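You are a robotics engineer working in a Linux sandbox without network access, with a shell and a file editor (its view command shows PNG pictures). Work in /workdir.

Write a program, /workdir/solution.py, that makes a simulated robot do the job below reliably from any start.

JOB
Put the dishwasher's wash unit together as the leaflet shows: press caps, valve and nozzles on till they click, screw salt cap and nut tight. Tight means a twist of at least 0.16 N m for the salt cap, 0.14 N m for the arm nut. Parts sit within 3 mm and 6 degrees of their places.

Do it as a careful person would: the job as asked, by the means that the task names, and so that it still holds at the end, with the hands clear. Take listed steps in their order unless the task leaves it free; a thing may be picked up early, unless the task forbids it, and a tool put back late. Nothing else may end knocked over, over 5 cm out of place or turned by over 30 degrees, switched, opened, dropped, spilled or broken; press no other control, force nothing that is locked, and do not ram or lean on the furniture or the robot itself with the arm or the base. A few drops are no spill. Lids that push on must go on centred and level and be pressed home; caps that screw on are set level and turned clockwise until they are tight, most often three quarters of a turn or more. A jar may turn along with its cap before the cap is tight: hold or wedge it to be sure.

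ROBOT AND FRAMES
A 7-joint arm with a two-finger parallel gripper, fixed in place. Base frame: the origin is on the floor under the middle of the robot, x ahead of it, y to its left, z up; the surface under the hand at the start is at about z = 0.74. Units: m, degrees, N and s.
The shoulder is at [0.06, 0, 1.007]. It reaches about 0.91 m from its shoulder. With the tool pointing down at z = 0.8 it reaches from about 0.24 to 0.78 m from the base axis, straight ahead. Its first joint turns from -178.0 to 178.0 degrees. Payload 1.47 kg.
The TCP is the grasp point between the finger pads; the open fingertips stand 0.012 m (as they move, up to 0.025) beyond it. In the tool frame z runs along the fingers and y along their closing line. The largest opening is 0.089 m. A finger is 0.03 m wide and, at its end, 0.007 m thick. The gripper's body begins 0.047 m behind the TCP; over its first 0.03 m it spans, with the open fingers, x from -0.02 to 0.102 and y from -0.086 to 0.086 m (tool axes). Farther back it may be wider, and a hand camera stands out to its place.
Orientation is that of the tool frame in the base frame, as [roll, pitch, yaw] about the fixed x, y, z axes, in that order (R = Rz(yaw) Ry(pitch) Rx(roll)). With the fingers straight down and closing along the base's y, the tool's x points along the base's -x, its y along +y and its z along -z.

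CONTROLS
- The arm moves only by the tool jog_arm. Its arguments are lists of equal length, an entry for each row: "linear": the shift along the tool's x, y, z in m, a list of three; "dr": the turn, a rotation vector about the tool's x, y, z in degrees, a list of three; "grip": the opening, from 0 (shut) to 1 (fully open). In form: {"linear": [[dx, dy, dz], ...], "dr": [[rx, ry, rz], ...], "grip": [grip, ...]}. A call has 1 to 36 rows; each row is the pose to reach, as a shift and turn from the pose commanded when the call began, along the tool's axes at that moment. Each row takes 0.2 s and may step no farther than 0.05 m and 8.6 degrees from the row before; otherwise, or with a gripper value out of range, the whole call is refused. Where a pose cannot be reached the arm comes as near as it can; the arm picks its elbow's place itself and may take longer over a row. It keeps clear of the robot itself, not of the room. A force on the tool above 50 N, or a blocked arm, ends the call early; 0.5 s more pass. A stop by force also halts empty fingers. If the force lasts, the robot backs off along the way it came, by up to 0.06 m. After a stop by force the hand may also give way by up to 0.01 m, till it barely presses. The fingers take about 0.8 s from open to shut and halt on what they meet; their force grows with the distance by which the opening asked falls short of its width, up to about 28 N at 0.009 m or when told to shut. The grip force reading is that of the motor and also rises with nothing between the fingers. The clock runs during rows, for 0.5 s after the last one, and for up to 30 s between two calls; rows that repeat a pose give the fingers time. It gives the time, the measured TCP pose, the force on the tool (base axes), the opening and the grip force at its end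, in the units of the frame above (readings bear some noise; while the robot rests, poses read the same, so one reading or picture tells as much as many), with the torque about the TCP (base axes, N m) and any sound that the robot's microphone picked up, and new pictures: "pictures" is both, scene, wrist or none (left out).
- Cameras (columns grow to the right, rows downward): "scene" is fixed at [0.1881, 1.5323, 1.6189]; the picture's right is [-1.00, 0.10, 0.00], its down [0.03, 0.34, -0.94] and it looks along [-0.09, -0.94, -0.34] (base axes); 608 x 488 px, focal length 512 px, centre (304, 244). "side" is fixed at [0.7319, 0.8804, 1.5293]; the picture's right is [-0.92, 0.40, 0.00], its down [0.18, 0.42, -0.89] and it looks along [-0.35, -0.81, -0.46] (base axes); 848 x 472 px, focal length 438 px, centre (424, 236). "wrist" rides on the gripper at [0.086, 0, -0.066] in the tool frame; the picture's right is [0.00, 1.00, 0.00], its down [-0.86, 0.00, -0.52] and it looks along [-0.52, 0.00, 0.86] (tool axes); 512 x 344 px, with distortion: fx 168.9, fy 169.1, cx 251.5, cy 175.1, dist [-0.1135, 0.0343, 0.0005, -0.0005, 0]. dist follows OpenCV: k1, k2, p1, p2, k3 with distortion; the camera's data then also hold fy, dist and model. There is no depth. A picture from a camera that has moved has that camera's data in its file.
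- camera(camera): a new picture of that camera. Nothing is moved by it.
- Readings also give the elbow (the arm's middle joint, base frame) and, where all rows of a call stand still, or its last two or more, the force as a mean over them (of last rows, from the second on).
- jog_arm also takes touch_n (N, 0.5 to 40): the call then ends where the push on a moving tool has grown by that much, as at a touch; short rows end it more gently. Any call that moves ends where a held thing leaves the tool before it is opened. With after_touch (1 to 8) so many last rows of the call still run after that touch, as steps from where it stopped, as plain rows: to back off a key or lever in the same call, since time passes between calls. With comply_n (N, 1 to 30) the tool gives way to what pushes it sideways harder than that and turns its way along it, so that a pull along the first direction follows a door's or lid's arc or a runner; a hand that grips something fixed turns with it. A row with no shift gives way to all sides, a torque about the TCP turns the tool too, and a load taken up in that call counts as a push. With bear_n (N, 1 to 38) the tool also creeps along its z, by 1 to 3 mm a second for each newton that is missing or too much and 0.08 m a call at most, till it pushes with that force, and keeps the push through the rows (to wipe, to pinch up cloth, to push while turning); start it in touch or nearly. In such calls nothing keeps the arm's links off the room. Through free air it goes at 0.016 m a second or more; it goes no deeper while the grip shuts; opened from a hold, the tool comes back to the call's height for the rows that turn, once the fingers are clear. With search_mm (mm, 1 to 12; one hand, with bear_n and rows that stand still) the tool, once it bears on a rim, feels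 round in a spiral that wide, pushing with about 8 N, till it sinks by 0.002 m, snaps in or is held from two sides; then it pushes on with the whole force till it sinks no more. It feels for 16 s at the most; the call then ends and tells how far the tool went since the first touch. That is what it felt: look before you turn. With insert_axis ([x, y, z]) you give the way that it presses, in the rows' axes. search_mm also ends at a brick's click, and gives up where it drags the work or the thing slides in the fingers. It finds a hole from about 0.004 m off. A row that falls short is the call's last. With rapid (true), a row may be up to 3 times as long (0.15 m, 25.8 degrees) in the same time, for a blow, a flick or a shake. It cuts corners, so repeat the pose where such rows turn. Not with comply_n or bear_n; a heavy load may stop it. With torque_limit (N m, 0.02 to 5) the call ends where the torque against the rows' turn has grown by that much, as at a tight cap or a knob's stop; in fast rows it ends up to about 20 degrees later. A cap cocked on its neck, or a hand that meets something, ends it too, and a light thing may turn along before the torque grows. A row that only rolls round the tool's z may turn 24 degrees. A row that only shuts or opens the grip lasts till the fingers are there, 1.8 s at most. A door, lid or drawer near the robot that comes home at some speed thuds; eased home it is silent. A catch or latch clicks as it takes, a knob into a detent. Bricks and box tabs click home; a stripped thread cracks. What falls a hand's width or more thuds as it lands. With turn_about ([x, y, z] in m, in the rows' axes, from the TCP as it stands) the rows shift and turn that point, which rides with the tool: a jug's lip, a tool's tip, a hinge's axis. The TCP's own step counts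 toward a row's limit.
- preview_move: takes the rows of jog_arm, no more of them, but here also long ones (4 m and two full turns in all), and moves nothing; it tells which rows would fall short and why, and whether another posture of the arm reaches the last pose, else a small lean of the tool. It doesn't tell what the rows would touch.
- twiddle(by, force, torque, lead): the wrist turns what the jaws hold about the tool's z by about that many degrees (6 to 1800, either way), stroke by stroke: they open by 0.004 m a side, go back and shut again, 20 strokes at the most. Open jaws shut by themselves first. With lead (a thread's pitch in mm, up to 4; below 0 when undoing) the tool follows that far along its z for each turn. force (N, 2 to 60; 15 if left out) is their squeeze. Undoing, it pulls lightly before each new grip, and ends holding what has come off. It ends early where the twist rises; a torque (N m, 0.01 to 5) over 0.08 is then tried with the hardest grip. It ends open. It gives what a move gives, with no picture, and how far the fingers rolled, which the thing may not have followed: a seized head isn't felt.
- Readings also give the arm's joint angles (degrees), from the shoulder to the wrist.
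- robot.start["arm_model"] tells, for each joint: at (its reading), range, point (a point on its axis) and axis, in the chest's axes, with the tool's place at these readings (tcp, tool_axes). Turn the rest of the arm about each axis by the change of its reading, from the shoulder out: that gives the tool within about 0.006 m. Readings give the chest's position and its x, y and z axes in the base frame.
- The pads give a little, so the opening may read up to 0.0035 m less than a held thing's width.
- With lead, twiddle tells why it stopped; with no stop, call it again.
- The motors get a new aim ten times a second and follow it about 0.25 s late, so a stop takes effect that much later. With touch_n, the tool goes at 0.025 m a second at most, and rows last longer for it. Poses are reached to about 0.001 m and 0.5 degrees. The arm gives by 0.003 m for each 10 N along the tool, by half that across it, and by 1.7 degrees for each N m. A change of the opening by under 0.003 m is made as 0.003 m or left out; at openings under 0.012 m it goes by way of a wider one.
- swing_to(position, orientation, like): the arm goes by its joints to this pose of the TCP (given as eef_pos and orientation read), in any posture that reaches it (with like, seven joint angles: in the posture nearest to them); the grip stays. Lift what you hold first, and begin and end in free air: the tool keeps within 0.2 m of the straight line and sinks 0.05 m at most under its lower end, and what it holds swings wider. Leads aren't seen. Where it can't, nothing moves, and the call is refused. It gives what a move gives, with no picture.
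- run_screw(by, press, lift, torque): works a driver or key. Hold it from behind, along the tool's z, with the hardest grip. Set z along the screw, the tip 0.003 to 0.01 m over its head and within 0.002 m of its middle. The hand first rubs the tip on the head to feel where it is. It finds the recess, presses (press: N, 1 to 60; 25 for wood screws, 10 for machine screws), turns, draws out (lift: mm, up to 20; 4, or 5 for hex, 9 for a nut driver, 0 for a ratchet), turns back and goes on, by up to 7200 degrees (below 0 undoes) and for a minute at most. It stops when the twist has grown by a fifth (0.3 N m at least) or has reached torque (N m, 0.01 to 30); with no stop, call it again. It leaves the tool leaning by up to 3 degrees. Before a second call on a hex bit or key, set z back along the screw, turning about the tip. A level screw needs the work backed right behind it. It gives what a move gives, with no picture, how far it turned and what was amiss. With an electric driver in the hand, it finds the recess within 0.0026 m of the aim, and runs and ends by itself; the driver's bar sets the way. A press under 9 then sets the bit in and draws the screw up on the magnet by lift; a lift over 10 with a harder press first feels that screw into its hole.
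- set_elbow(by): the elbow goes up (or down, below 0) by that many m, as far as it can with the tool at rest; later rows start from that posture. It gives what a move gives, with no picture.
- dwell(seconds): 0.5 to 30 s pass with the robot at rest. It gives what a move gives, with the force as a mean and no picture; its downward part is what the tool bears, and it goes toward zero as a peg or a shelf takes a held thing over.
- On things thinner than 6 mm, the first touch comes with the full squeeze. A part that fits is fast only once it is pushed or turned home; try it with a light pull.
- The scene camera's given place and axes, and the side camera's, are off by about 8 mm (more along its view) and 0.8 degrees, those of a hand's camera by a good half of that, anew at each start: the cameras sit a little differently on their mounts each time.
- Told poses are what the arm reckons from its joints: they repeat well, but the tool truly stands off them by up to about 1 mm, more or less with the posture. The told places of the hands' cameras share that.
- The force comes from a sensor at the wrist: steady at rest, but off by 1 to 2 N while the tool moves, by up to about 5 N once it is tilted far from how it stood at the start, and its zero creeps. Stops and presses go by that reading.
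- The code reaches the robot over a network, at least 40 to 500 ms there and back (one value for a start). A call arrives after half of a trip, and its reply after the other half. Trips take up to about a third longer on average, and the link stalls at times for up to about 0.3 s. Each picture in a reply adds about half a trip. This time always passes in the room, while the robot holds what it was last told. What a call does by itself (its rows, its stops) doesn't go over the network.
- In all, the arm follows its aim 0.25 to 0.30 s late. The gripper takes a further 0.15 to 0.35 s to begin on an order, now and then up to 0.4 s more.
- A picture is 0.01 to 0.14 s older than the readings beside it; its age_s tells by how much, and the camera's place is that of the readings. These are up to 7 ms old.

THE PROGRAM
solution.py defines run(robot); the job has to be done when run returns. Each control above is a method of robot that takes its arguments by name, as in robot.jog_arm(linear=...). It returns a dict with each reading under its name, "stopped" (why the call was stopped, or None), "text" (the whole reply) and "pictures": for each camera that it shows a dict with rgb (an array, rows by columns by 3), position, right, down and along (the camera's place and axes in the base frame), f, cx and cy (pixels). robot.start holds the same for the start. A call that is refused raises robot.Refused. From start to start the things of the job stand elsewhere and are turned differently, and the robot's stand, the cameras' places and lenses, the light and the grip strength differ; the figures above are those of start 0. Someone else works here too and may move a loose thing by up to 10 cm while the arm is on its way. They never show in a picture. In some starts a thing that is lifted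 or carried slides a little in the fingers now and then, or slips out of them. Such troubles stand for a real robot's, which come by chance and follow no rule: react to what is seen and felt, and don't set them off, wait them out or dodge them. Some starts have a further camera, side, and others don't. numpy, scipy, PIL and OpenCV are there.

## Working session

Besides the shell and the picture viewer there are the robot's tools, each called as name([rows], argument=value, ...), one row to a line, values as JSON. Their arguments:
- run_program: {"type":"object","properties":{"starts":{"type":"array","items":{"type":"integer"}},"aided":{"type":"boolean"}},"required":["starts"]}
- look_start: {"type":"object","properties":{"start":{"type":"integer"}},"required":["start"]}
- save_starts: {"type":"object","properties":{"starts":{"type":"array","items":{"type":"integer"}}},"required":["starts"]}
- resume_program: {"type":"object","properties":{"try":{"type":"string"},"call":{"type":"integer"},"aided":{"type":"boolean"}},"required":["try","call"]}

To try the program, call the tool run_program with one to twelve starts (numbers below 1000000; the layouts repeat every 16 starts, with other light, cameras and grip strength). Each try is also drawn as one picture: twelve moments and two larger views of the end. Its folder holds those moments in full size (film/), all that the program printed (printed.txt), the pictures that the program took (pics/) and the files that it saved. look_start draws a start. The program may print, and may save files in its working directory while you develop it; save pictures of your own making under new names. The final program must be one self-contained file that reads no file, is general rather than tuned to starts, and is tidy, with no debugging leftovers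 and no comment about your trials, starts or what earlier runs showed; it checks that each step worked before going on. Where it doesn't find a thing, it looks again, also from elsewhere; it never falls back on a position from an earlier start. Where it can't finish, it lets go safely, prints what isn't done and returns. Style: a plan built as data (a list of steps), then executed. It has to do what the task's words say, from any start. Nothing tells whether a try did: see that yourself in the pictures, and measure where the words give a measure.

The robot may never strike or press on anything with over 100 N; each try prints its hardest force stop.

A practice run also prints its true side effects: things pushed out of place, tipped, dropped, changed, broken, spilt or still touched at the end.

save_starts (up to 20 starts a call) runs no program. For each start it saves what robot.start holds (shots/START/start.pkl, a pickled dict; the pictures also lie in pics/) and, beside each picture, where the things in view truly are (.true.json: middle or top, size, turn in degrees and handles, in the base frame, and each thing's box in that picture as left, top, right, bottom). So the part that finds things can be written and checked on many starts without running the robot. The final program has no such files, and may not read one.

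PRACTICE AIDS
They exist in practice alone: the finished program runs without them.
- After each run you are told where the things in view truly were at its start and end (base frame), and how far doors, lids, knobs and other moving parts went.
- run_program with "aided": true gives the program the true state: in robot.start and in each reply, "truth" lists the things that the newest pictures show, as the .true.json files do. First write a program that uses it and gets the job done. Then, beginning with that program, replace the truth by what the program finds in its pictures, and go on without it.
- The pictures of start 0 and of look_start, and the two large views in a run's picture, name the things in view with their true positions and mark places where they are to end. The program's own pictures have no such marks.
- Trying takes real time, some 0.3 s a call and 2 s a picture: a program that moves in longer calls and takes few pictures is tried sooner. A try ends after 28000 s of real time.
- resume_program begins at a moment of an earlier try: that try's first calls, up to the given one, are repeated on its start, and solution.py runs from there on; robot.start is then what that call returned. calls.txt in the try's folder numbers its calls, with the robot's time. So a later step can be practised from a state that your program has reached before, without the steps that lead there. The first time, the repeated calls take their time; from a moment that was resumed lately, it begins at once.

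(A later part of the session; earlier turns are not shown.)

```bash
cd /workdir && cat src/30_arm* src/40_bench*
```

```text
# ------------------------------------------------------------------------------------------------------- the arm

class Trouble(Exception):
    """A step did not go as it should; it may be tried again."""


def tool_axes(facing, tilt=0.0):
    """The fingers point down and lean by the tilt toward the camera's side, which has the heading facing."""
    return turn(UP, facing) @ np.diag([1.0, -1.0, -1.0]) @ turn([0, 1, 0], tilt)


def facing_of(pose):
    return heading(pose.R[:, 1]) + 90


def wrist_turn(pose):
    return wrap(facing_of(pose) - azimuth(pose.p))


def overreach(pose):
    """How much too far the wrist joint would be from the shoulder."""
    axis = pose.R[:, 2]
    wrist = pose.p - 0.247 * axis - SHOULDER
    along = wrist @ axis
    return np.hypot(along, np.linalg.norm(wrist - along * axis) - 0.076) - 0.640


def within_reach(pose):
    return overreach(pose) <= 0 and apart(pose.p, SHOULDER) > 0.22 and abs(wrist_turn(pose)) <= 152


def drawn_in(pose):
    """The pose, moved toward the robot as far as the arm's reach demands."""
    for _ in range(8):
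        pose = pose.moved(-max(overreach(pose), 0) * level(azimuth(pose.p)))
    return pose


def give(point):
    """How far the aim has to lead the tool for each newton of downward push; the arm yields upward and outward."""
    return -0.00053 * UP - 0.0002 * level(azimuth(point))


def arc(start, goal):
    """Poses on a way round the robot that never takes the wrist through its end stop."""
    def numbers(pose):
        lean = Rotation.from_matrix(tool_axes(facing_of(pose)).T @ pose.R).as_rotvec()
        return np.array([wrap(azimuth(pose.p) - azimuth(start.p)), apart(pose.p, SHOULDER), pose.p[2],
                         wrist_turn(pose), *lean])

    first, last = numbers(start), numbers(goal)
    swing, _, _, roll, *lean = last - first
    spin = np.hypot(swing + roll, np.degrees(np.linalg.norm(lean)))
    count = int(max(np.linalg.norm(goal.p - start.p) / 0.038, spin / 8.2, abs(roll) / 10)) + 1
    poses = []
    for swing, radius, z, roll, *lean in np.linspace(first, last, count + 1)[1:]:
        bearing = azimuth(start.p) + swing
        poses.append(Pose(at_height(SHOULDER + radius * level(bearing), z),
                          tool_axes(bearing + roll) @ Rotation.from_rotvec(lean).as_matrix()))
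    return poses


def twist_between(a, b):
    """The shift (m) and the turn (degrees) from pose a to pose b, in a's axes."""
    return a.local(b.p), Rotation.from_matrix(a.R.T @ b.R).as_rotvec(degrees=True)


def steps_between(a, b, stride, spin_stride):
    shift, spin = twist_between(a, b)
    return int(np.ceil(max(np.linalg.norm(shift) / stride, np.linalg.norm(spin) / spin_stride, 1e-6)))


def line(start, goal, stride=0.02, spin_stride=8.0):
    """Poses on the straight way from start to goal."""
    shift, spin = twist_between(start, goal)
    count = steps_between(start, goal, stride, spin_stride)
    return [start @ Pose(k * shift, turn(spin, k)) for k in np.arange(1, count + 1) / count]


def upward(pose, height, stride=0.015):
    """Poses on the way straight up, as far as the arm's reach allows."""
    return [drawn_in(pose) for pose in line(pose, pose.moved(height * UP), stride)]


def hand_shape(*openings):
    """The fingers at these openings, their links, the gripper's body with its camera, and the wrist; tool frame."""
    fingers = []
    for opening in set(openings):
        tip, inner = fingertip(opening) / MM, opening / 2 / MM
        fingers += [block(width, thickness, z0, z1, 0, side * (inner + thickness / 2)) for side in (1, -1)
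                    for width, thickness, z0, z1 in ((30, 8, tip - 16, tip), (30, 14, tip - 36, tip - 16),
                                                     (42, 34, -47, tip - 36))]
    return Shape(blocks=(*fingers, block(126, 176, -77, -45, 41), block(180, 180, -130, -77, 28),
                         block(140, 140, -330, -130)))


class Arm:
    """The robot's controls in terms of poses in the base frame."""

    def __init__(self, robot):
        self.robot = robot
        self.reply = robot.start
        self.grip = 1.0
        self.clicks = 0
        self.aim = self.pose
        self.settle()

    @property
    def pose(self):
        return tool_pose(self.reply)

    @property
    def opening(self):
        return self.reply["grip_width"]

    @property
    def force(self):
        return np.array(self.reply.get("mean force", self.reply["wrist_force"])) - self.unloaded[0]

    @property
    def twist(self):
        """The torque that resists a clockwise turn."""
        return self.reply["wrist_torque"][2] - self.unloaded[1]

    @property
    def contorted(self):
        """Whether the elbow has wandered far to one side."""
        return abs(self.reply["joint angles"][2]) > 70

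    def settle(self):
        """At rest in free air: brings the aim to the measured pose, but for the joints' play, and zeroes the loads."""
        shift, spin = twist_between(self.pose, self.aim)
        self.aim = self.pose @ Pose(np.clip(0.4 * shift, -0.0003, 0.0003), turn(np.clip(0.4 * spin, -0.1, 0.1), 1))
        self.unloaded = (np.array(self.reply.get("mean force", self.reply["wrist_force"]), float),
                         self.reply["wrist_torque"][2])

    def order(self, control, **arguments):
        try:
            self.reply = control(**arguments)
        except self.robot.Refused as refusal:
            raise Trouble(f"the robot refused a move ({refusal})")
        self.clicks += bool(re.search(r"heard:.*(snap|click)", self.reply["text"]))

    def follow(self, poses, opening=None, **options):
        """Goes through the poses, a row each; returns why it was stopped, or None."""
        if opening is not None:
            self.grip = float(np.clip(opening / FULL_OPENING, 0, 1))
        poses = [pose for a, b in zip([self.aim, *poses], poses) for pose in line(a, b, 0.048, 8.5)]
        for first in range(0, len(poses), 36):
            rows = poses[first:first + 36]
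            shifts, spins = zip(*(twist_between(self.aim, pose) for pose in rows))
            self.order(self.robot.jog_arm, linear=np.array(shifts).tolist(), dr=np.array(spins).tolist(),
                       grip=[self.grip] * len(rows), **options)
            stop = self.reply["stopped"]
            self.aim = self.aim_after(stop, [self.aim, *rows]) if stop else rows[-1]
            if stop and "left the tool" in stop:
                raise Trouble("the part slipped out of the fingers")
            if stop:
                return stop

    def aim_after(self, stop, rows):
        """A touch leaves the commanded pose on the line of its row; other stops leave it at the measured pose."""
        row = re.search(r"row (\d+).*on the row's line", stop)
        if not row:
            return self.pose
        a, b = rows[int(row[1]) - 1], rows[int(row[1])]
        way = unit(b.p - a.p)
        return Pose(a.p + way * ((self.pose.p - a.p) @ way), self.pose.R)

    def move(self, poses, opening=None, exact=True):
        """Goes through the poses in free air and comes to rest."""
        stop = self.follow(poses + poses[-1:], opening)
        shift, spin = twist_between(self.aim, self.pose)
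        self.settle()
        if stop or exact and (np.linalg.norm(shift) > 0.007 or np.linalg.norm(spin) > 2.5):
            raise Trouble(f"the arm did not get there ({stop or 'it fell short'})")

    def touch(self, goal, stride, force=3):
        """Goes straight toward the goal; tells whether something was met on the way."""
        return bool(self.follow(line(self.aim, goal, stride), touch_n=force))

    def bear(self, push):
        """Bears down with about this force, and eases what pushes sideways."""
        goal = self.aim.moved((push - self.force[2]) * give(self.aim.p) + 0.00015 * self.force * (1, 1, 0))
        return self.follow(line(self.aim, goal, 0.002) + [goal] * 2)

    def set_opening(self, opening):
        self.follow([self.aim], opening)

    def retreat(self):
        """Rises high over the table and swings to the plain posture: elbow up, wrist in the middle of its range."""
        self.follow(upward(self.aim, 1.12 - self.aim.p[2], 0.035))
        bearing = float(np.clip(azimuth(self.pose.p), -150, 150))
        position = at_height(SHOULDER + 0.4 * level(bearing), 1.12)
        orientation = Rotation.from_matrix(tool_axes(bearing)).as_euler("xyz", degrees=True)
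        self.order(self.robot.swing_to, position=position.tolist(), orientation=orientation.tolist(),
                   like=[bearing, 0, 0, 100, 0, 80, 0])
        self.aim = self.pose
        self.settle()

    def shoot(self):
        """The latest readings with a new picture of the hand camera."""
        return {**self.reply, "pictures": self.robot.camera(camera="wrist")["pictures"]}


# ------------------------------------------------------------------------------------------- what is on the table

@dataclass(eq=False)
class Part:
    """A part: its body, or where it was last while it is missing; the step that fitted it; how far it is screwed on."""
    name: str
    body: Body = None
    last_seen: np.ndarray = None
    step: Step = None
    turned: float = 0

    @property
    def kind(self):
        return KINDS[self.name]

    @property
    def top(self):
        return self.body.pose.p + self.kind.top * MM * UP

    def put(self, pose):
        self.body, self.last_seen = Body(self.kind.shape, pose), pose.p

    def strike(self):
        self.body = self.step = None


@dataclass(frozen=True, eq=False)
class Grasp:
    """The tool's pose in the frame of the part, and the part's width between the fingers."""
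    tool: Pose
    width: float


def grasp_of(kind, side, tilt, shift, hold):
    """A grasp with the camera to this side of the part; the fingers' middle misses the part's axis by the shift."""
    width = kind.widths[side % 180 // 90] * MM
    axes = tool_axes(side, tilt)
    tips = level(side) * shift + UP * (kind.top - hold + 15 * np.sin(np.radians(tilt))) * MM
    return Grasp(Pose(tips - fingertip(width) * axes[:, 2], axes), width)


def over_deck(point, height):
    """The point at this height (mm) over the deck."""
    return at_height(point, TABLE_Z + (DECK + height) * MM)


class Bench:
    """The things on the table as far as they are known, and the room that they leave for the hand."""

    def __init__(self):
        self.base = self.leaflet = None
        self.trays = []
        self.parts = [Part(step.part) for step in PLAN if step.at]

    def part(self, name):
        return next(part for part in self.parts if part.name == name)

    def fitted(self):
        return [part for part in self.parts if part.step]

    def loose(self):
        return [part for part in self.parts if not part.step]

    def fixtures(self):
        return [body for body in (self.base, self.leaflet, *self.trays) if body] + [part.body for part in self.fitted()]

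    def bodies(self, without=None):
        bodies = self.fixtures() + [part.body for part in self.loose() if part.body]
        return [body for body in bodies if not without or body is not without.body]

    def on_base(self, point):
        return (abs(self.base.pose.local(point)[:2]) < np.array(BASE_SIZE) * MM / 2).all()

    def floor_at(self, point):
        on_tray = any((abs(tray.pose.local(point)[:2]) / MM < np.array(TRAY_SIZE) / 2 + 4).all() for tray in self.trays)
        return TABLE_Z + (DECK if self.on_base(point) else on_tray * TRAY_FLOOR) * MM

    def move_base(self, pose):
        """Records the base's new pose; the parts on it go along."""
        pose = standing(at_height(pose.p, TABLE_Z), pose.yaw)
        for part in self.parts:
            if part.body and self.on_base(part.body.pose.p):
                part.put(pose @ self.base.pose.inverse() @ part.body.pose)
        self.base.pose = pose

    def seat(self, step):
        """The pose in which the step's part is to end."""
        frame = self.part(step.on).body.pose if step.on else self.base.pose
        return standing(over_deck(frame(np.array([*step.at, 0]) * MM), step.home), frame.yaw)

    def free_spot(self, part):
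        """A pose on a tray, well within reach and near the part, where there is room all round it."""
        others = self.room(part).points
        spots = [standing(at_height(tray.pose(np.array([x, y, 0]) * MM), TABLE_Z + TRAY_FLOOR * MM), part.body.pose.yaw)
                 for tray in self.trays for x in range(-120, 121, 20) for y in range(-80, 81, 20)]
        options = [(10 * apart(spot.p, part.body.pose.p), spot) for spot in spots
                   if 0.36 < apart(spot.p, SHOULDER) < 0.68]
        spot = best_of(options, lambda spot: Body(part.kind.shape, spot).gap_to(others), enough=0.025, least=0.008)
        if spot is None:
            raise Trouble("there is no free spot on the trays")
        return spot

    def room(self, without=None):
        return Room(self.bodies(without))


class Room:
    """Tells how far the hand stays from some bodies."""

    def __init__(self, bodies):
        self.points = np.vstack([np.zeros((0, 3))] + [body.skin for body in bodies])

    def clearance(self, tool, hand, load=None):
        """The gap that the hand leaves at this pose; the load is a body in the tool's frame."""
        offsets = self.points - tool.p
        near = (offsets[:, 2] > -0.09) & (np.hypot(offsets[:, 0], offsets[:, 1]) < 0.2 + np.maximum(offsets[:, 2], 0))
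        local = offsets[near] @ tool.R
        gap = hand.distance(local).min(initial=0.05)
        return min(gap, load.gap_to(local)) if load else gap

    def shaft(self, tool, hand, rise):
        """The gap that the hand leaves on its way straight down to this pose."""
        return min(self.clearance(tool.moved(k * rise * UP), hand) for k in (0, 0.3, 0.6, 1))

    def route(self, start, goal, hand, load=None):
        """Rows from start to goal: up, round the robot as low as is safe, and down."""
        wanted = min(0.015, self.clearance(start, hand, load), self.clearance(goal, hand, load)) - 0.001
        lowest = max(start.p[2], goal.p[2], 0.86 if apart(start.p, goal.p) > 0.12 else 0)
        best = (-np.inf, None)
        for inward in (0, 0.06, 0.12):
            for height in lowest + np.array([0, 0.02, 0.04, 0.07, 0.11]):
                corners = [drawn_in(Pose(at_height(pose.p, height), pose.R)).moved(-inward * level(azimuth(pose.p)))
                           for pose in (start, goal)]
                rows = [pose for a, b in zip([start, *corners], [*corners, goal])
                        for pose in arc(a, b)]
                rows = [drawn_in(pose) for pose in rows[:-1]] + [goal]
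                gap = min(self.clearance(pose, hand, load) for pose in rows)
                if gap >= wanted:
                    return rows
                best = max(best, (gap, rows), key=lambda entry: entry[0])
        if best[0] < min(wanted, 0.002):
            raise Trouble("there is no free way for the hand")
        return best[1]


def best_of(options, gap_of, enough=0.005, least=0.0008):
    """Of (cost, option) pairs, the option that best weighs its cost (mm) against its gap; None if none has room."""
    best, best_worth = None, -np.inf
    for cost, option in sorted(options, key=lambda entry: entry[0]):
        if enough / MM - cost <= best_worth:
            break
        gap = gap_of(option)
        if gap >= least and min(gap, enough) / MM - cost > best_worth:
            best, best_worth = option, min(gap, enough) / MM - cost
    return best
```

```bash
cd /workdir && cat src/50_looking* src/60_handling*
```

```text
# --------------------------------------------------------------------------------------------------------- looking

FOUND, STILL_THERE = 0.5, 0.3
LEAFLET_REST = Pose(np.zeros(3), turn([1, 0, 0], 60))
ON_FLOOR = (0.01, 0.01, 0.0005, FIXED, FIXED, 0.1)
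IN_PLACE = (0.001, 0.001, FIXED, FIXED, FIXED, 0.03)


def in_view(body, picture, blockers):
    return picture.shows(body.pose(body.shape.face), blockers).mean()


class Looker:
    """Moves the hand about and keeps the bench's record in line with the pictures."""

    def __init__(self, robot):
        self.arm = Arm(robot)
        self.bench = Bench()
        self.calibration = Calibration()
        self.held = None
        self.load = None

    def picture(self):
        return Picture(self.arm.shoot(), self.calibration)

    def way_to(self, goal, start=None, opening=None):
        hand = hand_shape(self.arm.opening, opening or self.arm.opening)
        return self.bench.room(self.held).route(start or self.arm.aim, goal, hand, self.load)

    def view_from(self, eye, tilt=0, facing=None):
        """Takes a picture with the camera at about this place."""
        room, hand = self.bench.room(self.held), hand_shape(self.arm.opening)
        outward = azimuth(eye)
        liked = 0 if facing is None else wrap(facing - outward)
        options = []
        for roll in {liked, *range(-120, 121, 40)}:
            for lean in range(tilt, 46, 8):
                for rise in (0, 0.02, 0.05, 0.1):
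                    axes = tool_axes(outward + roll, lean)
                    wished = Pose(eye + rise * UP - axes @ CAMERA, axes)
                    pose = drawn_in(wished).moved(-0.001 * level(outward))
                    pose = pose.moved(max(0.23 - apart(pose.p, SHOULDER), 0) * level(azimuth(pose.p)))
                    cost = abs(roll - liked) / 40 + (lean - tilt) / 8 + 100 * rise + 200 * apart(pose.p, wished.p)
                    if within_reach(pose):
                        options.append((cost, pose))
        pose = best_of(options, lambda pose: room.clearance(pose, hand, self.load), enough=0.02, least=0.012)
        if pose is None:
            raise Trouble("there is no room for a look")
        self.arm.move(self.way_to(pose), exact=False)
        return self.picture()

    def view_afar(self, bearing):
        return self.view_from(at_height(SHOULDER + 0.55 * level(bearing), 1.13), tilt=25)

    def view_around(self, middle, skew=0):
        """Four pictures that cover a tray's worth of the table."""
        axes = turn(UP, azimuth(middle) + skew)
        return [self.view_from(at_height(middle + axes @ (out, side, 0), 0.99), tilt=20)
                for out, side in ((-0.07, -0.08), (0.08, -0.08), (0.08, 0.08), (-0.07, 0.08))]

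    def find_base(self):
        """Looks to both sides of the hand till the base shows."""
        first, pictures = azimuth(self.arm.pose.p), []
        for swings in ((0,), (30,), (-30,), (60,), (-60,), (15, -15), (90, 45), (-45, -90)):
            pictures += [self.view_afar(np.clip(first + swing, -150, 150)) for swing in swings]
            found = search(BASE, pictures, SHOULDER + 0.3 * level(first), 0.7, floor=TABLE_Z, cell=0.004, count=3)
            if found and found[0][0] > FOUND:
                return found[0][1]
        raise Trouble("the base was not found")

    def survey(self, step):
        """Finds the base, calibrates the camera on it, and finds the leaflet, the trays and the parts."""
        self.arm.retreat()
        bench = self.bench = Bench()
        bench.base = self.find_base()
        middle = bench.base.pose.p
        side = 1 if azimuth(self.arm.pose.p) < azimuth(middle) else -1
        far = [self.view_afar(azimuth(middle) + side * swing) for swing in (-40, -20, 0, 20, 40)]
        self.calibrate(far)
        leaflets = search(LEAFLET, far, middle, 0.6, [bench.base], rest=LEAFLET_REST, floor=TABLE_Z, cell=0.004)
        bench.leaflet = leaflets[0][1] if leaflets and leaflets[0][0] > STILL_THERE else None
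        near = [self.view_from(at_height(middle + CAMERA[0] * level(facing), 0.985), facing=facing)
                for facing in azimuth(middle) + np.array([-135, -45, 45, 135])]
        if self.calibrate(far + near) < 0.7:
            raise Trouble("the camera could not be calibrated on the base")
        for score, tray in search(TRAY, far + near, middle, 0.7, bench.fixtures(), floor=TABLE_Z, cell=0.004):
            if score > 0.4 and all(apart(tray.pose.p, other.pose.p) > 0.24 for other in bench.trays):
                bench.trays.append(tray)
        if not bench.trays:
            raise Trouble("no tray was found")
        found = []
        for tray in bench.trays:
            pictures = self.view_around(tray.pose.p)
            tray.pose = fit(tray, pictures, ON_FLOOR, [bench.base])[0].pose
            found += self.sightings(pictures + near, tray.pose.p)
        self.record(found, FOUND)
        for part in bench.parts:
            self.find(part)
        dev_survey(self)  #dev

    def calibrate(self, pictures):
        """Calibrates the camera on the base; returns the match."""
        self.bench.base.pose, self.calibration, match = calibrate(self.bench.base, pictures, self.calibration.mount)
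        return match

    def sightings(self, pictures, middle, floor=TABLE_Z + 0.002):
        """Where the parts that are missing from the record may stand: (score, name, body)."""
        missing = [part.name for part in self.bench.parts if not part.body]
        return [(score, name, body) for name in dict.fromkeys(missing)
                for score, body in search(KINDS[name].shape, pictures, middle, 0.26, self.bench.fixtures(),
                                          floor=floor, count=3 + missing.count(name))]

    def record(self, sightings, least):
        """Shares out among the missing parts the places that are free and stand on a floor, as suits them all best."""
        bench, places = self.bench, []
        known = [body for body in bench.bodies(self.held) if body not in bench.trays]
        for score, name, body in sorted(sightings, key=lambda entry: -entry[0]):
            floor = bench.floor_at(body.pose.p)
            if score > least and abs(body.pose.p[2] - floor) < 0.012:
                body.pose = Pose(at_height(body.pose.p, floor), body.pose.R)
                if not any(map(body.overlaps, known)):
                    rivals = next((rivals for first, rivals in places if body.overlaps(first)), None)
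                    if rivals:
                        rivals.setdefault(name, (score - 0.9 * least, body))
                    else:
                        places.append((body, {name: (score - 0.9 * least, body)}))
        missing = [part for part in bench.parts if not part.body]
        worth = [[rivals.get(part.name, [0])[0] for _, rivals in places] for part in missing]
        for row, column in zip(*linear_sum_assignment(np.reshape(worth, (len(missing), len(places))), maximize=True)):
            if worth[row][column]:
                missing[row].put(places[column][1][missing[row].name][1].pose)
                log('   record', missing[row].name, missing[row].body.pose.p * 1e3, round(worth[row][column] + 0.9 * least, 2))  #dev

    def look_again(self, middle, least=FOUND, skew=0):
        """Looks at the table round this point, strikes parts that have gone from the record, and finds missing ones."""
        bench, pictures = self.bench, self.view_around(middle, skew)
        for part in bench.loose():
            if part.body and part is not self.held and apart(part.body.pose.p, middle) < 0.22:
                if judge(part.body, pictures, ON_FLOOR, bench.bodies(part))[1] < STILL_THERE:
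                    log('   struck', part.name)  #dev
                    part.strike()
        self.record(self.sightings(pictures, middle), least)
        if apart(middle, bench.base.pose.p) < 0.25:
            self.record(self.sightings(pictures, bench.base.pose.p, TABLE_Z + DECK * MM), least)

    def find(self, part):
        """Makes sure that the part is in the record, looking first where it was last seen."""
        places = [part.last_seen, *(tray.pose.p for tray in self.bench.trays), self.bench.base.pose.p]
        for least, skew in ((FOUND, 0), (0.35, 45)):
            for middle in places:
                if not part.body and middle is not None:
                    self.look_again(middle, least, skew)
        if not part.body:
            raise Trouble(f"the {part.name} was not found")

    def look_at(self, part, facing):
        """Measures the part's place from straight above; tells whether it and its neighbours stand as recorded."""
        bench, place = self.bench, part.body.pose.p
        ahead = 0.02 * bool(part.kind.shape.period) * level(facing)
        picture = self.view_from(part.top + ahead + 0.11 * UP, facing=facing)
        body, match = locate(part.body, picture, bench.bodies(part))
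        score = match * colour_share(body, [picture], bench.bodies(part)) ** 0.5
        log('   nadir', (body.pose.p - place) * 1e3, round(match, 2), round(score, 2))  #dev
        part.put(standing(at_height(body.pose.p, place[2]), body.pose.yaw))
        gone = [part] * bool(score < STILL_THERE)
        for other in bench.loose():
            if other is not part and other.body and apart(other.body.pose.p, place) < 0.15:
                blockers = bench.bodies(other)
                if in_view(other.body, picture, blockers) > 0.9:
                    score = judge(other.body, [picture], ON_FLOOR, blockers)[1]
                    if score < 0.35: log('   neighbour', other.name, round(score, 2))  #dev
                    gone += [other] * bool(score < 0.08)
        for other in gone:
            other.strike()
        if gone:
            self.look_again(place)
        return not gone

    def track_base(self, picture):
        """Corrects the poses of the base and the spray arm from a picture taken over them; tells whether it could."""
        bench = self.bench
        load = [Body(self.load.shape, picture.tool @ self.load.pose)] if self.load else []
        for reaches in ((4, 3, 2, 1.5, 1.5), (12, 9, 6, 4, 3, 2, 1.5, 1.5)):
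            base, match, count = fit(bench.base, [picture], (0.004, 0.004, 0.001, FIXED, FIXED, 0.03),
                                     load + [part.body for part in bench.fitted()], reaches=reaches)
            log('   base', (base.pose.p - bench.base.pose.p) * 1e3, round(wrap(base.pose.yaw - bench.base.pose.yaw), 2), round(match, 2), count)  #dev
            if match > 0.7 and count > 30:
                bench.move_base(base.pose)
                return not bench.part("spray arm").step or self.track_spray_arm(picture, load)
        return False

    def track_spray_arm(self, picture, load):
        """Finds how the spray arm, which spins freely, is turned; its nozzles go along."""
        bench = self.bench
        spray, nozzles = bench.part("spray arm"), [part for part in bench.fitted() if part.step.on]
        drums = tuple(drum(8, 14, 30, part.step.at[0]) for part in nozzles)
        shape = replace(SPRAY_ARM, drums=SPRAY_ARM.drums + drums, outlined=drums)
        blockers = load + [part.body for part in bench.fitted() if part.name == "arm nut"]
        hub, found = bench.seat(spray.step).p, []
        for yaw in spray.body.pose.yaw + np.array([0, 30, -30, 60, -60, 90]):
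            poses = [standing(hub, yaw + change) for change in np.arange(-16, 16, 0.2)]
            body = likeliest(Body(shape, standing(hub, yaw)), picture, poses, blockers)
            found.append(fit(body, [picture], (0.0003, 0.0003, 0.001, FIXED, 0.01, 0.05), blockers, body.pose.R,
                             (2, 1.5, 1.5)))
            if found[-1][1] > 0.6:
                break
        body, match, count = max(found, key=lambda entry: entry[1])
        log('   arm', body.pose.R.T @ (body.pose.p - hub) * 1e3, 'yaw', round(wrap(body.pose.yaw - bench.base.pose.yaw), 2), 'lean', round(body.pose.lean, 1), round(match, 2), count, len(found))  #dev
        if match < 0.4 or count < 20:
            return False
        spray.put(standing(at_height(body.pose.p, hub[2]), body.pose.yaw))
        for part in nozzles:
            part.put(bench.seat(part.step))
        return True

    def look_over_base(self):
        """Brings the base's pose up to date from high above it, wherever it has gone; returns the pictures."""
        bench = self.bench
        pictures = self.view_around(bench.base.pose.p)
        if not any(map(self.track_base, pictures)):
            found = search(BASE, pictures, bench.base.pose.p, 0.35, floor=TABLE_Z, cell=0.004, count=3)
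            if found and found[0][0] > STILL_THERE:
                bench.move_base(found[0][1].pose)
            if not any(map(self.track_base, pictures)):
                raise Trouble("the base was not found")
        return pictures

    def check(self, part):
        """Makes sure that the part shows in its place: from where the hand is, or else from two other sides."""
        for look in range(3):
            facing = azimuth(part.top) + 140 * look - 210
            picture = self.view_from(part.top + 0.12 * UP, facing=facing) if look else self.picture()
            self.track_base(picture)
            body, score = judge(part.body, [picture], IN_PLACE, self.bench.bodies(part))
            log('   check', (body.pose.p - part.body.pose.p) * 1e3, round(wrap(body.pose.yaw - part.body.pose.yaw), 1), round(score, 2))  #dev
            if score > STILL_THERE:
                return
        part.strike()
        raise Trouble(f"the {part.name} does not show in its place")


# -------------------------------------------------------------------------------------------------------- handling

PLAY = 0.009
TILTS = (0, 5, 10, 15, 20, 26, 32, 40)


def turns_of(kind, pose):
    """The poses in which the part looks the same as in this one."""
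    if kind.shape.period:
        return [pose, pose @ standing((0, 0, 0), 180)]
    return [standing(pose.p, azimuth(pose.p) + roll) for roll in range(-150, 151, 15)]


def grasps_of(kind, tilt, hold):
    """The grasps with this tilt, each with its cost."""
    sides = [0] if not kind.shape.period else range(0, 360, 180 // len(kind.widths))
    shifts = [0] if kind.shape.period else [0, 5, -5, 9, -9]
    return [(abs(shift) / 3 + side % 180 / 90, grasp_of(kind, side, tilt, shift * MM, hold))
            for side in sides for shift in shifts]


def stance(room, poses, grasp, liked=0):
    """Of these poses of a part, one that leaves the hand room, with the wrist turned about as liked; or None."""
    hand = hand_shape(grasp.width + PLAY)
    options = [(abs(wrist_turn(pose @ grasp.tool) - liked) / 150, pose) for pose in poses
               if within_reach(pose @ grasp.tool) and within_reach((pose @ grasp.tool).moved(0.025 * UP))]
    return best_of(options, lambda pose: room.shaft(pose @ grasp.tool, hand, 0.04))


class Handler(Looker):
    """Takes parts up, carries them and puts them down. The load is the held part's body in the tool's frame."""

    in_work = grasp = as_gripped = None

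    @property
    def load_pose(self):
        return self.arm.pose @ self.load.pose

    def tool_for(self, pose):
        """The tool's pose that puts the held part in this one."""
        return pose @ self.load.pose.inverse()

    def plan_grasp(self, part, place, tilts, hold):
        """A grasp that suits the part both where it is and at the place: (its pose, the grasp), or None."""
        kind, room = part.kind, self.bench.room(part)
        here = [part.body.pose] if kind.shape.period else turns_of(kind, part.body.pose)

        def gap(grasp):
            poses = [stance(room, poses, grasp) for poses in (here, turns_of(kind, place))]
            hand = hand_shape(grasp.width + PLAY)
            return min(room.shaft(pose @ grasp.tool, hand, 0.04) if pose else -1 for pose in poses)

        grasp = best_of([(cost + tilt / 5, grasp) for tilt in tilts for cost, grasp in grasps_of(kind, tilt, hold)], gap)
        return grasp and (stance(room, here, grasp), grasp)

    def pick(self, part, place, tilts, hold):
        """Takes hold of the part so that it can be set at the place; tells whether any grasp suits."""
        self.in_work = part
        for _ in range(5):
            self.find(part)
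            plan = self.plan_grasp(part, place, tilts, hold)
            if not plan:
                return False
            pose, grasp = plan
            if self.look_at(part, facing_of(pose @ grasp.tool)) and apart(pose.p, part.body.pose.p) < 0.003:
                pose = part.body.pose if part.kind.shape.period else Pose(part.body.pose.p, pose.R)
                if self.reach_over(part, pose @ grasp.tool, grasp.width + PLAY):
                    self.close_on(part, pose, grasp)
                    return True
        raise Trouble(f"the {part.name} does not stay in its place")

    def reach_over(self, part, tool, opening):
        """Brings the open fingers just over the part; tells whether it still stands there."""
        high = drawn_in(tool.moved(0.05 * UP))
        low = drawn_in(Pose(at_height(tool.p, part.top[2] + 0.032), tool.R))
        self.arm.move(self.way_to(high, opening=opening), opening)
        if self.arm.follow(line(high, low, 0.005) + [low] * 2, touch_n=6):
            raise Trouble(f"the fingers met something over the {part.name}")
        self.arm.settle()
        body, match = locate(part.body, self.picture(), self.bench.bodies(part))
        log('   hover', (body.pose.p - part.body.pose.p) * 1e3, round(match, 2))  #dev
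        return match > STILL_THERE and apart(body.pose.p, part.body.pose.p) < 0.003

    def close_on(self, part, pose, grasp):
        arm, tool = self.arm, pose @ grasp.tool
        if arm.touch(tool, 0.004, force=4):
            raise Trouble(f"the fingers met something beside the {part.name}")
        arm.set_opening(0)
        if abs(arm.opening - grasp.width) > 0.003:
            raise Trouble(f"the fingers did not close on the {part.name}")
        pitch = twist_between(tool, arm.pose)[1][1]
        in_hand = Pose(arm.pose.local(pose.p) * (1, 0, 1), turn([0, 1, 0], -pitch) @ grasp.tool.R.T)
        log('   in hand', arm.pose.local(pose.p) * 1e3, 'roll', round(wrist_turn(tool)), 'tilt', round(180 - tool.lean))  #dev
        self.held, self.grasp, self.load = part, grasp, Body(part.kind.shape, in_hand)
        self.as_gripped = self.picture()

    def holds(self):
        return self.held and abs(self.arm.opening - self.grasp.width) < 0.004

    def watch_load(self):
        """Makes sure that the held part sits in the fingers as it was gripped; returns the picture."""
        picture = self.picture()
        if not self.holds() or has_slid(self.load, self.as_gripped, picture):
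            raise Trouble(f"the {self.held.name} has slid in the fingers")
        return picture

    def carry_over(self, pose, height):
        """Carries the held part to this height over the pose."""
        lift = upward(self.arm.aim, 0.04)
        self.arm.move(lift + self.way_to(drawn_in(self.tool_for(pose).moved(height * UP)), lift[-1]))

    def draw_clear(self):
        """Draws the held part up out of what guides it; tells whether it came under a light pull."""
        arm, room = self.arm, self.bench.room(self.held)
        for height in np.arange(0, 0.1, 0.005):
            if Body(self.load.shape, self.load_pose.moved(height * UP)).gap_to(room.points) > 0.002:
                break
        self.unload()
        came = not height or not arm.follow(upward(arm.aim, height, 0.002), touch_n=5)
        if came:
            self.held.turned = 0
        return came

    def unload(self):
        if np.linalg.norm(self.arm.force) > 2.5:
            self.arm.bear(0)

    def let_go(self):
        """Opens the fingers; the part is recorded where it was held."""
        self.unload()
        self.held.put(standing(self.load_pose.p, self.load_pose.yaw))
        self.held = self.load = None
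        self.arm.set_opening(self.grasp.width + PLAY)

    def rise(self, height=0.045):
        self.arm.move(upward(self.arm.aim, height), exact=False)

    def put_down(self):
        """Sets the held part on a free spot; where something has come to stand there, on another."""
        arm, bench, part = self.arm, self.bench, self.held
        for _ in range(3):
            spot = stance(bench.room(part), turns_of(part.kind, bench.free_spot(part)), self.grasp)
            if not spot:
                break
            self.carry_over(spot, 0.05)
            near, deep = (self.tool_for(spot).moved(height * UP) for height in (0.006, -0.012))
            arm.follow(line(arm.aim, near, 0.005) + line(near, deep, 0.0012), touch_n=3)
            if self.load_pose.p[2] < spot.p[2] + 0.008:
                self.let_go()
                part.put(standing(at_height(part.body.pose.p, spot.p[2]), part.body.pose.yaw))
                return self.rise()
            self.rise()
            self.look_again(spot.p)
        raise Trouble(f"there is no room to put the {part.name} down")

    def shift(self, part):
        """Sets the part down where the hand can take it as it likes; tells whether it could be taken."""
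        kind = part.kind
        deeper = 6 * (len(kind.shape.outlined) < 2)
        if not self.pick(part, self.bench.free_spot(part), TILTS, min(kind.top - 4, kind.hold + deeper)):
            return False
        self.put_down()
        return True

    def make_room(self, part):
        """Shifts the part, or else one of its neighbours."""
        near = [other for other in self.bench.loose() if other.body and apart(other.top, part.top) < 0.15]
        near.sort(key=lambda other: (other is not part, other.body.gap_to(part.body.skin)))
        if not any(other.body and self.shift(other) for other in near[:4]):
            raise Trouble(f"the {part.name} cannot be reached")

    def free_hand(self):
        """Whatever has happened: leaves the hand empty and clear of things."""
        if self.holds():
            try:
                if self.draw_clear():
                    return self.put_down()
            except Trouble:
                if self.holds():
                    self.arm.touch(Pose(at_height(self.arm.aim.p, TABLE_Z), self.arm.aim.R), 0.003)
        if self.holds():
            self.let_go()
        elif self.held:
            self.held.put(self.load_pose)
            self.held.strike()
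            self.held = self.load = None
        self.arm.set_opening(self.arm.opening + PLAY * (self.arm.grip == 0))
        self.rise()
```

```bash
cd /workdir && cat src/70_fitting* && cat dev/rec.py dev/exp.py
```

```text
# --------------------------------------------------------------------------------------------------------- fitting

ATTEMPTS = 6
STIRS = ((0.8, 5), (1.4, 4), (0.7, 7), (2.0, 4), (2.6, 4), (0.7, 12))
PUSHES = (12, 19, 26, 32, 38, 43)


class Fitter(Handler):
    """Carries out the plan's steps: sets parts on their seats and makes them fast."""

    @property
    def height(self):
        """The height of the held part's foot over the deck, in mm."""
        return (self.load_pose.p[2] - TABLE_Z) / MM - DECK

    def seat_poses(self, part, step, grasp):
        """The part's poses on its seat over which the arm can also hover."""
        hover = (max(step.entry, step.over) + 13 - step.home) * MM * UP
        return [pose for pose in turns_of(part.kind, self.bench.seat(step))
                if within_reach((pose @ grasp.tool).moved(hover))]

    def seat_tilts(self, part, step):
        """The least tilts of the tool at which the part can be set on its seat."""
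        room = self.bench.room(part)
        for index, tilt in enumerate(TILTS):
            if any(stance(room, self.seat_poses(part, step, grasp), grasp)
                   for _, grasp in grasps_of(part.kind, tilt, part.kind.hold)):
                return TILTS[index:index + 1 + (index > 0)]
        raise Trouble(f"the seat of the {part.name} cannot be reached")

    def choose(self, step):
        """Of the loose parts that suit the step: one that is on its seat already, or else the one with most room."""
        bench = self.bench

        def worth(part):
            if not part.body:
                return -1
            return part.body.gap_to(bench.room(part).points) + (apart(part.top, bench.seat(step).p) < 0.005)

        return max((part for part in bench.loose() if part.name == step.part), key=worth)

    def fetch(self, part, step):
        """Takes hold of the part in a grasp that suits its seat; tells whether it is caught on that seat already."""
        for _ in range(4):
            if not self.pick(part, self.bench.seat(step), self.seat_tilts(part, step), part.kind.hold):
                self.make_room(part)
            elif apart(part.top, self.bench.seat(step).p) > 0.005:
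                return False
            elif self.draw_clear():
                self.put_down()
            else:
                return True
        raise Trouble(f"the {part.name} cannot be taken")

    def hover(self, step):
        """Holds the part over its seat and looks at both; returns the seat as it shows, turned as suits the hand."""
        bench, part = self.bench, self.held
        for _ in range(3):
            place = bench.seat(step).p
            inward = wrap(heading(bench.base.pose.p - place) - azimuth(place))
            liked = 150 if step.pitch else inward if step.on else 0
            seat = stance(bench.room(part), self.seat_poses(part, step, self.grasp), self.grasp, liked)
            if not seat:
                raise Trouble(f"there is no room to fit the {part.name}")
            self.carry_over(seat, (max(step.entry, step.over) + 12 - step.home) * MM)
            if not self.track_base(self.watch_load()):
                raise Trouble("the base is not where it was")
            seen = bench.seat(step)
            if apart(seen.p, seat.p) < 0.005:
                return standing(seen.p, seat.yaw + wrap(seen.yaw - seat.yaw, 180) * bool(part.kind.shape.period))
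        raise Trouble(f"the seat of the {part.name} does not stay in its place")

    def set_on(self, step):
        """Fetches the step's part and brings it to rest on its seat, still held; returns it."""
        part = self.in_work = self.choose(step)
        caught = self.fetch(part, step)
        if step.rest < step.entry:
            self.work_in(step, self.load_pose if caught else self.descend(step, self.hover(step)))
        elif not caught:
            self.plug_in(step)
        return part

    def descend(self, step, seat):
        """Lines the part up over its guide, coming from the side both times to even out the joints' play; lowers it."""
        above = self.tool_for(Pose(over_deck(seat.p, step.entry + 2.5), seat.R))
        centred = Pose(at_height(above.p, self.arm.aim.p[2]), above.R)
        rows = [above.moved(0.0015 * level(azimuth(above.p) + 90))] * 2 + [above] * 2
        self.arm.move([centred] + line(centred, rows[0]) + rows[1:3])
        log('   over', (self.load_pose.p - seat.p)[:2] * 1e3, round(self.height, 1))  #dev
        self.lower(step, rows)
        log('   down', (self.load_pose.p - seat.p)[:2] * 1e3, round(self.height, 1), 'F', self.arm.force)  #dev
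        return seat

    def lower(self, step, rows):
        """After these rows, lowers the part till it meets something: slowly at its entry and at its rest."""
        rows = list(rows)
        for height, stride in ((step.entry - 2.5, 0.0008), (step.rest + 3, 0.0045), (step.rest - 9, 0.0012)):
            drop = (rows[-1] @ self.load.pose).p[2] - over_deck(rows[-1].p, height)[2]
            rows += line(rows[-1], rows[-1].moved(-drop * UP), stride) if drop > 0 else []
        if not self.arm.follow(rows, touch_n=3):
            raise Trouble(f"the {self.held.name} met no seat")

    def work_in(self, step, seat):
        """Where the part catches on its way to its rest, stirs it under a light push till it goes on."""
        lowest, stirs = step.entry, list(STIRS)
        if self.height > step.rest + 1.2:
            self.watch_load()
        while self.height > step.rest + 1.2:
            if self.height < lowest - 0.7:
                seat, lowest, stirs = Pose(self.load_pose.p, seat.R), self.height, list(STIRS)
            if not stirs:
                raise Trouble(f"the {step.part} does not go onto its seat")
            before = self.height
            self.stir(seat, *stirs.pop(0))
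            log('   stirred', len(STIRS) - len(stirs), (self.load_pose.p - self.bench.seat(step).p)[:2] * 1e3, round(self.height, 1), 'F', self.arm.force)  #dev
            if step.rest + 1.2 < self.height < before - 0.7:
                self.arm.bear(1)
                self.lower(step, [self.arm.aim])
                log('   lowered', (self.load_pose.p - self.bench.seat(step).p)[:2] * 1e3, round(self.height, 1), 'F', self.arm.force)  #dev

    def stir(self, seat, radius, push):
        """Bears on the part and moves it round the seat's middle by this radius (mm), twisting it to and fro."""
        arm, room, hand = self.arm, self.bench.room(self.held), hand_shape(self.grasp.width)
        middle = at_height(seat.p, self.load_pose.p[2])
        tool = self.tool_for(Pose(middle, seat.R))
        clear = all(within_reach(pose) and room.clearance(pose, hand) > 0.001
                    for pose in (tool.turned(UP, twist, middle) for twist in (-10, 10)))
        twist = 10 if clear and not self.load.shape.period else 1.2
        rows = [tool.turned(UP, twist * np.sin(k * np.pi / 4), middle)
                .moved(push * give(middle) + radius * MM * min(1, k / 4, (20 - k) / 3) * level(30 * k))
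                for k in range(21)]
        arm.follow(line(arm.aim, rows[0], 0.002) + rows[:1])
        arm.follow(rows[1:], touch_n=6)

    def plug_in(self, step):
        """Brings the part into the mouth of its push fit and pushes it in as far as the fingers' hold allows.

        The spray arm rocks and spins at the lightest touch. So a nozzle comes down beside its spigot's middle,
        bears on the spigot till the arm is steady, and only then slides along the arm into line."""
        arm, bench = self.arm, self.bench
        for _ in range(3):
            seat = self.hover(step)
            aside = 0.004 * level(heading(seat.p - bench.base.pose.p)) * bool(step.on)
            self.descend(step, seat.moved(aside))
            self.note(step, 'touch', True)  #dev
            arm.bear(4.5)
            self.note(step, 'loaded', True)  #dev
            arm.follow(line(arm.aim, arm.aim.moved(-aside), 0.0007) + [arm.aim.moved(-aside)])
            self.note(step, 'slid')  #dev
            arm.bear(4.5)
            if self.track_base(self.picture()) and apart(self.load_pose.p, bench.seat(step).p) < 0.0022:
                if self.push_in(step):
                    return
            self.note(step, 'missed')  #dev
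            self.draw_clear()
        raise Trouble(f"the {step.part} does not go onto its seat")

    def push_in(self, step):
        """Pushes on the held part; tells whether it clicks, or at least sinks by more than its seat yields."""
        arm, clicks, height, force = self.arm, self.arm.clicks, self.height, self.arm.force[2]
        self.note(step, 'begin')  #dev
        for push in (12, 19, 23):
            arm.bear(push)
            self.note(step, f'push{push}')  #dev
            if arm.clicks > clicks:
                return True
        yielding = 0.03 + 0.15 * (step.at[0] / 109) ** 2 * bool(step.on)
        log('   sinks', round((height - self.height) / (arm.force[2] - force) - yielding, 2))  #dev
        return height - self.height > (yielding + 0.12) * (arm.force[2] - force)

    def leave(self, part, step):
        """Records the part as fitted, takes the hand away and looks at the result."""
        part.put(self.bench.seat(step))
        part.step = step
        self.rise()
        self.check(part)

    def lay(self, step):
        part = self.set_on(step)
        self.let_go()
        self.leave(part, step)

    def press(self, step):
        clicks = self.arm.clicks
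        part = self.set_on(step)
        self.let_go()
        if self.arm.clicks == clicks:
            self.press_home(part, step)
        self.leave(part, step)

    def press_home(self, part, step):
        """Presses on the part's top with the shut fingers, harder and harder, till it clicks."""
        arm, clicks, axes = self.arm, self.arm.clicks, self.arm.aim.R
        tips = Pose(0.013 * axes[:, 0] * (axes[2, 0] > 0.03) - fingertip(0) * axes[:, 2] + part.kind.top * MM * UP, axes)
        clear = (step.rest - step.home + 6) * MM * UP
        arm.move(line(arm.aim, tips.moved(over_deck(part.top, step.home) + clear)))
        if not self.track_base(self.picture()):
            raise Trouble("the base is not where it was")
        on_top = tips.moved(self.bench.seat(step).p)
        log('   press aim', (on_top.p + clear - arm.aim.p) * 1e3)  #dev
        arm.set_opening(0)
        arm.move(line(arm.aim, on_top.moved(clear)))
        if not arm.touch(on_top.moved(-0.008 * UP), 0.0015):
            raise Trouble(f"the {part.name} is not on its seat")
        log('   top met', (arm.pose.p - on_top.p) * 1e3)  #dev
        at_home = arm.pose.p[2] < on_top.p[2] + 0.0007
        for push in PUSHES:
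            if arm.clicks == clicks:
                arm.bear(push)
                log('   press', push, 'F', arm.force, 'at', (arm.pose.p - on_top.p) * 1e3)  #dev
        arm.bear(0)
        if arm.clicks == clicks and not at_home:
            raise Trouble(f"the {part.name} does not click home")

    def screw(self, step):
        part = self.set_on(step)
        needed = 360 * (step.rest - step.home) / step.pitch
        if not self.wind(step, needed + 720 - part.turned):
            raise Trouble(f"the {part.name} does not take its thread")
        if part.turned < needed / 2:
            self.wind(step, -part.turned - 60)
            raise Trouble(f"the {part.name} is cocked on its thread")
        self.tighten(step)
        self.let_go()
        self.leave(part, step)

    def sweep(self, start, axis, stride, most):
        """Rows that turn the hand about the upright axis, clockwise by the stride each, as far as there is room."""
        room, hand, rows = self.bench.room(self.held), hand_shape(self.grasp.width + PLAY), []
        while len(rows) < min(35, most / abs(stride)):
            pose = start.turned(UP, -stride * (len(rows) + 1), axis)
            if not within_reach(pose) or wrist_turn(pose) * np.sign(stride) < -140 or room.clearance(pose, hand) < 0.002:
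                break
            rows.append(pose)
        return rows

    def regrip(self, axis, stride, most):
        """Opens the fingers, turns the hand about the held part's axis, and shuts them again."""
        arm = self.arm
        free = self.tool_for(standing(axis, self.load_pose.yaw))
        arm.follow([free])
        arm.set_opening(self.grasp.width + PLAY)
        arm.move([free] + self.sweep(free, axis, stride, most))
        arm.set_opening(0)
        if not self.holds():
            raise Trouble(f"the {self.held.name} has left its seat")

    def wind(self, step, degrees):
        """Turns the held part clockwise along its thread, stroke by stroke; tells whether a rising twist ended it."""
        arm, part, stride = self.arm, self.held, 8 * np.sign(degrees)
        axis, goal, lead = self.load_pose.p, part.turned + degrees, -step.pitch * MM / 360 * UP
        for _ in range(40):
            began = self.tool_for(standing(axis, self.load_pose.yaw))
            rows = [pose.moved(2 * give(axis) + lead * stride * (k + 1))
                    for k, pose in enumerate(self.sweep(began, axis, stride, abs(goal - part.turned)))]
            stop = rows and arm.follow(rows, torque_limit=0.1 if degrees > 0 else 0.5)
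            turned = wrap(facing_of(began) - facing_of(arm.pose) - 20 * stride) + 20 * stride
            part.turned += turned
            axis = axis + lead * turned + 0.00012 * arm.force * (1, 1, 0)
            log('   stroke', len(rows), round(part.turned), 'F', arm.force, 'T', round(arm.twist, 3), 'axis', (axis - self.bench.seat(step).p) * 1e3, 'h', round(self.height, 1))  #dev
            if stop and degrees > 0 and max(self.nudge(axis) for _ in range(2)) > 0.1:
                return True
            if (goal - part.turned) * np.sign(degrees) < 8:
                break
            self.regrip(axis, -stride, abs(goal - part.turned) + 8)
        return False

    def nudge(self, axis):
        """Turns the held part on by a little; returns the twist that this takes."""
        self.arm.follow([self.arm.aim.turned(UP, -degrees, axis) for degrees in (1.2, 2.4, 2.4)])
        log('   nudge', 'F', self.arm.force, 'T', round(self.arm.twist, 3), round(facing_of(self.arm.pose), 1))  #dev
        return self.arm.twist

    def tighten(self, step):
        """Turns on till the twist, measured against that of the open hand, is safely over the step's torque."""
        arm, axis = self.arm, self.load_pose.p
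        for _ in range(4):
            for _ in range(10):
                if arm.twist < step.torque + 0.07:
                    self.nudge(axis)
            loaded = arm.twist
            self.unload()
            arm.set_opening(self.grasp.width + PLAY)
            log('   tight', round(loaded - arm.twist, 3))  #dev
            if loaded - arm.twist > step.torque + 0.04:
                return
            self.regrip(axis, -8, 32)
        raise Trouble(f"the {step.part} does not get tight")

    def align(self, step):
        """Turns the spray arm, which spins freely, till it lies along the base."""
        arm, bench, part = self.arm, self.bench, self.bench.part(step.part)
        for _ in range(4):
            hub = part.body.pose.p
            facing = azimuth(hub) + wrap(part.body.pose.yaw + 90 - azimuth(hub), 180)
            if not self.track_base(self.view_from(over_deck(hub, 190), facing=facing)):
                raise Trouble("the base is not where it was")
            askew = wrap(part.body.pose.yaw - bench.base.pose.yaw, 180)
            if abs(askew) < 0.8:
                return
            holds = [part.body.pose @ Pose(np.array([x, 0, 5]) * MM - fingertip(0.026) * axes[:, 2], axes)
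                     for x in (-93, 93, -61, 61) for axes in (tool_axes(0), tool_axes(180))]
            options = [(abs(wrist_turn(tool)) / 150 - apart(tool.p, hub) / 0.03, tool) for tool in holds
                       if all(within_reach(pose.moved(0.045 * UP)) for pose in (tool, tool.turned(UP, -askew, hub)))]
            room = Room([bench.base, *filter(None, [bench.leaflet])])
            tool = best_of(options, lambda tool: min(room.clearance(tool.turned(UP, -k * askew, hub), hand_shape(0.044))
                                                     for k in (0, 0.5, 1)))
            if not tool:
                raise Trouble("the spray arm cannot be reached")
            arm.move(self.way_to(tool.moved(0.045 * UP), opening=0.044), 0.044)
            if arm.touch(tool, 0.004, force=4):
                raise Trouble("the fingers met something beside the spray arm")
            arm.set_opening(0)
            arm.follow([tool.turned(UP, -k * askew, hub) for k in np.linspace(0, 1, int(abs(askew) / 2) + 3)], touch_n=8)
            arm.set_opening(0.044)
            self.rise()
            part.put(standing(hub, part.body.pose.yaw - askew))
        raise Trouble("the spray arm does not stay along the base")

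    def inspect(self, step):
        """Looks the finished unit over, and fits anew what has left its place."""
        bench, pictures = self.bench, self.look_over_base()
        for part in bench.fitted():
            blockers, own_step = bench.bodies(part), part.step
            if max(in_view(part.body, picture, blockers) for picture in pictures) > 0.6:
                score = judge(part.body, pictures, IN_PLACE, blockers)[1]
                log('   inspect', part.name, round(score, 2))  #dev
                if score < STILL_THERE:
                    try:
                        self.check(part)
                    except Trouble:
                        self.perform(own_step)
        self.arm.retreat()

    def perform(self, step):
        """Carries the step out; after a mishap, frees the hand, looks anew and tries again."""
        for attempt in range(ATTEMPTS):
            try:
                if attempt:
                    self.recover(step)
                elif self.arm.contorted:
                    self.arm.retreat()
                return getattr(self, step.action)(step)
            except Trouble as trouble:
                log('   TROUBLE', trouble)  #dev
                mishap = trouble
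        raise mishap

    def recover(self, step):
        """Frees the hand and looks at the unit and for the part in work, which may have dropped onto its seat."""
        bench, part = self.bench, self.in_work
        self.free_hand()
        if step.action == "survey":
            return
        self.arm.retreat()
        pictures = self.look_over_base()
        if part and not part.body and part.name == step.part:
            resting = Body(part.kind.shape, bench.seat(step).moved((step.rest - step.home) * MM * UP))
            score = judge(resting, pictures, IN_PLACE, bench.bodies())[1]
            log('   on seat', round(score, 2))  #dev
            if score > FOUND:
                return part.put(resting.pose)
        if part and part.last_seen is not None:
            self.look_again(part.last_seen)


def run(robot):
    fitter = Fitter(robot)
    for index, step in enumerate(PLAN):
        log('=====', step, step.at)  #dev
        try:
            fitter.perform(step)
        except Trouble as trouble:
            log('   GIVEN UP')  #dev
            if step.part not in ('', 'feed tower', 'bearing ring', 'spray arm', 'arm nut'): fitter.free_hand(); continue  #dev
            print(f"Stopped: {trouble}. Not done: {'; '.join(map(str, PLAN[index:]))}.")
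            try:
                fitter.free_hand()
                fitter.arm.retreat()
            except Trouble as trouble:
                print(f"The hand could not be taken clear: {trouble}.")
            return
    print("The wash unit is put together.")


import pickle as _pk, time as _time
np.set_printoptions(precision=2, suppress=True, linewidth=200)
_LOG = open('log.txt', 'w', buffering=1)
def log(*a): print(*a, file=_LOG)
class _Rec:
    def __init__(s, r):
        s._r = r; s.start = r.start; s.Refused = r.Refused; s.n = 0; s.pics = 0; s.last = r.start
    def __getattr__(s, name):
        f = getattr(s._r, name)
        def g(**kw):
            s.n += 1
            try: o = f(**kw)
            except s._r.Refused as e:
                log(f'  #{s.n} {name} REFUSED {e}'); raise
            if name == 'camera':
                _pk.dump({**s.last, 'pictures': o['pictures']}, open(f'p{s.n:04d}.pkl', 'wb')); log(f'  #{s.n} picture'); return o
            if name == 'preview_move': return o
            s.last = o
            opts = {k: (np.round(v, 2).tolist() if not isinstance(v, str) else v) for k, v in kw.items() if k not in ('linear', 'dr', 'grip')}
            known = ('time', 'eef_pos', 'orientation', 'wrist_force', 'wrist_torque', 'grip_width', 'grip_force', 'joint angles', 'elbow', 'chest', 'joints allow', 'mean force')
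            extra = [l for l in o['text'].split('\n') if l.strip() and not l.startswith(known)]
            log(f"  #{s.n} t{o['time']:.0f} {name[:7]} {len(kw.get('grip', []))} {opts or ''} p{np.round(np.array(o['eef_pos'])*1e3,1).tolist()} F{np.round(o['wrist_force'],1).tolist()} Tz{o['wrist_torque'][2]:.2f} w{o['grip_width']*1e3:.1f}/{o['grip_force']:.0f} j3,7 {o['joint angles'][2]:.0f},{o['joint angles'][6]:.0f}", *extra)
            return o
        return g
_run = run
def run(robot):
    t = _time.time(); r = _Rec(robot)
    try: _run(r)
    except Exception:
        import traceback; log(traceback.format_exc()); print(traceback.format_exc()[-600:])
    log('real', round(_time.time() - t), 'cpu', round(_time.process_time()), 'calls', r.n)


def dev_survey(s):
    bench = s.bench
    c = s.calibration; _pk.dump((c.mount.p, c.mount.R, c.white, c.offset), open('cal.pkl', 'wb')); log('offset', np.array(c.offset) * 1e3)
    log('base', bench.base.pose.p * 1e3, bench.base.pose.yaw, 'leaflet', bench.leaflet and bench.leaflet.pose.p * 1e3, 'missing', [p.name for p in bench.parts if not p.body])
    f = lambda x: x and (x.pose.p, x.pose.R)
    _pk.dump(dict(base=f(bench.base), leaflet=f(bench.leaflet), trays=[f(t) for t in bench.trays], parts=[f(p.body) for p in bench.parts]), open('bench.pkl', 'wb'))

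def _note(s, step, tag, look=False):
    if look: s.track_base(s.picture())
    seat = s.bench.seat(step); R = seat.R[:, :2] * np.sign(step.at[0])
    log('   X', tag, 'e', (s.load_pose.p - seat.p) @ R * 1e3, 'd', round(step.entry - s.height, 1), 'F', s.arm.force @ R, round(s.arm.force[2], 1))
Fitter.note = _note
```

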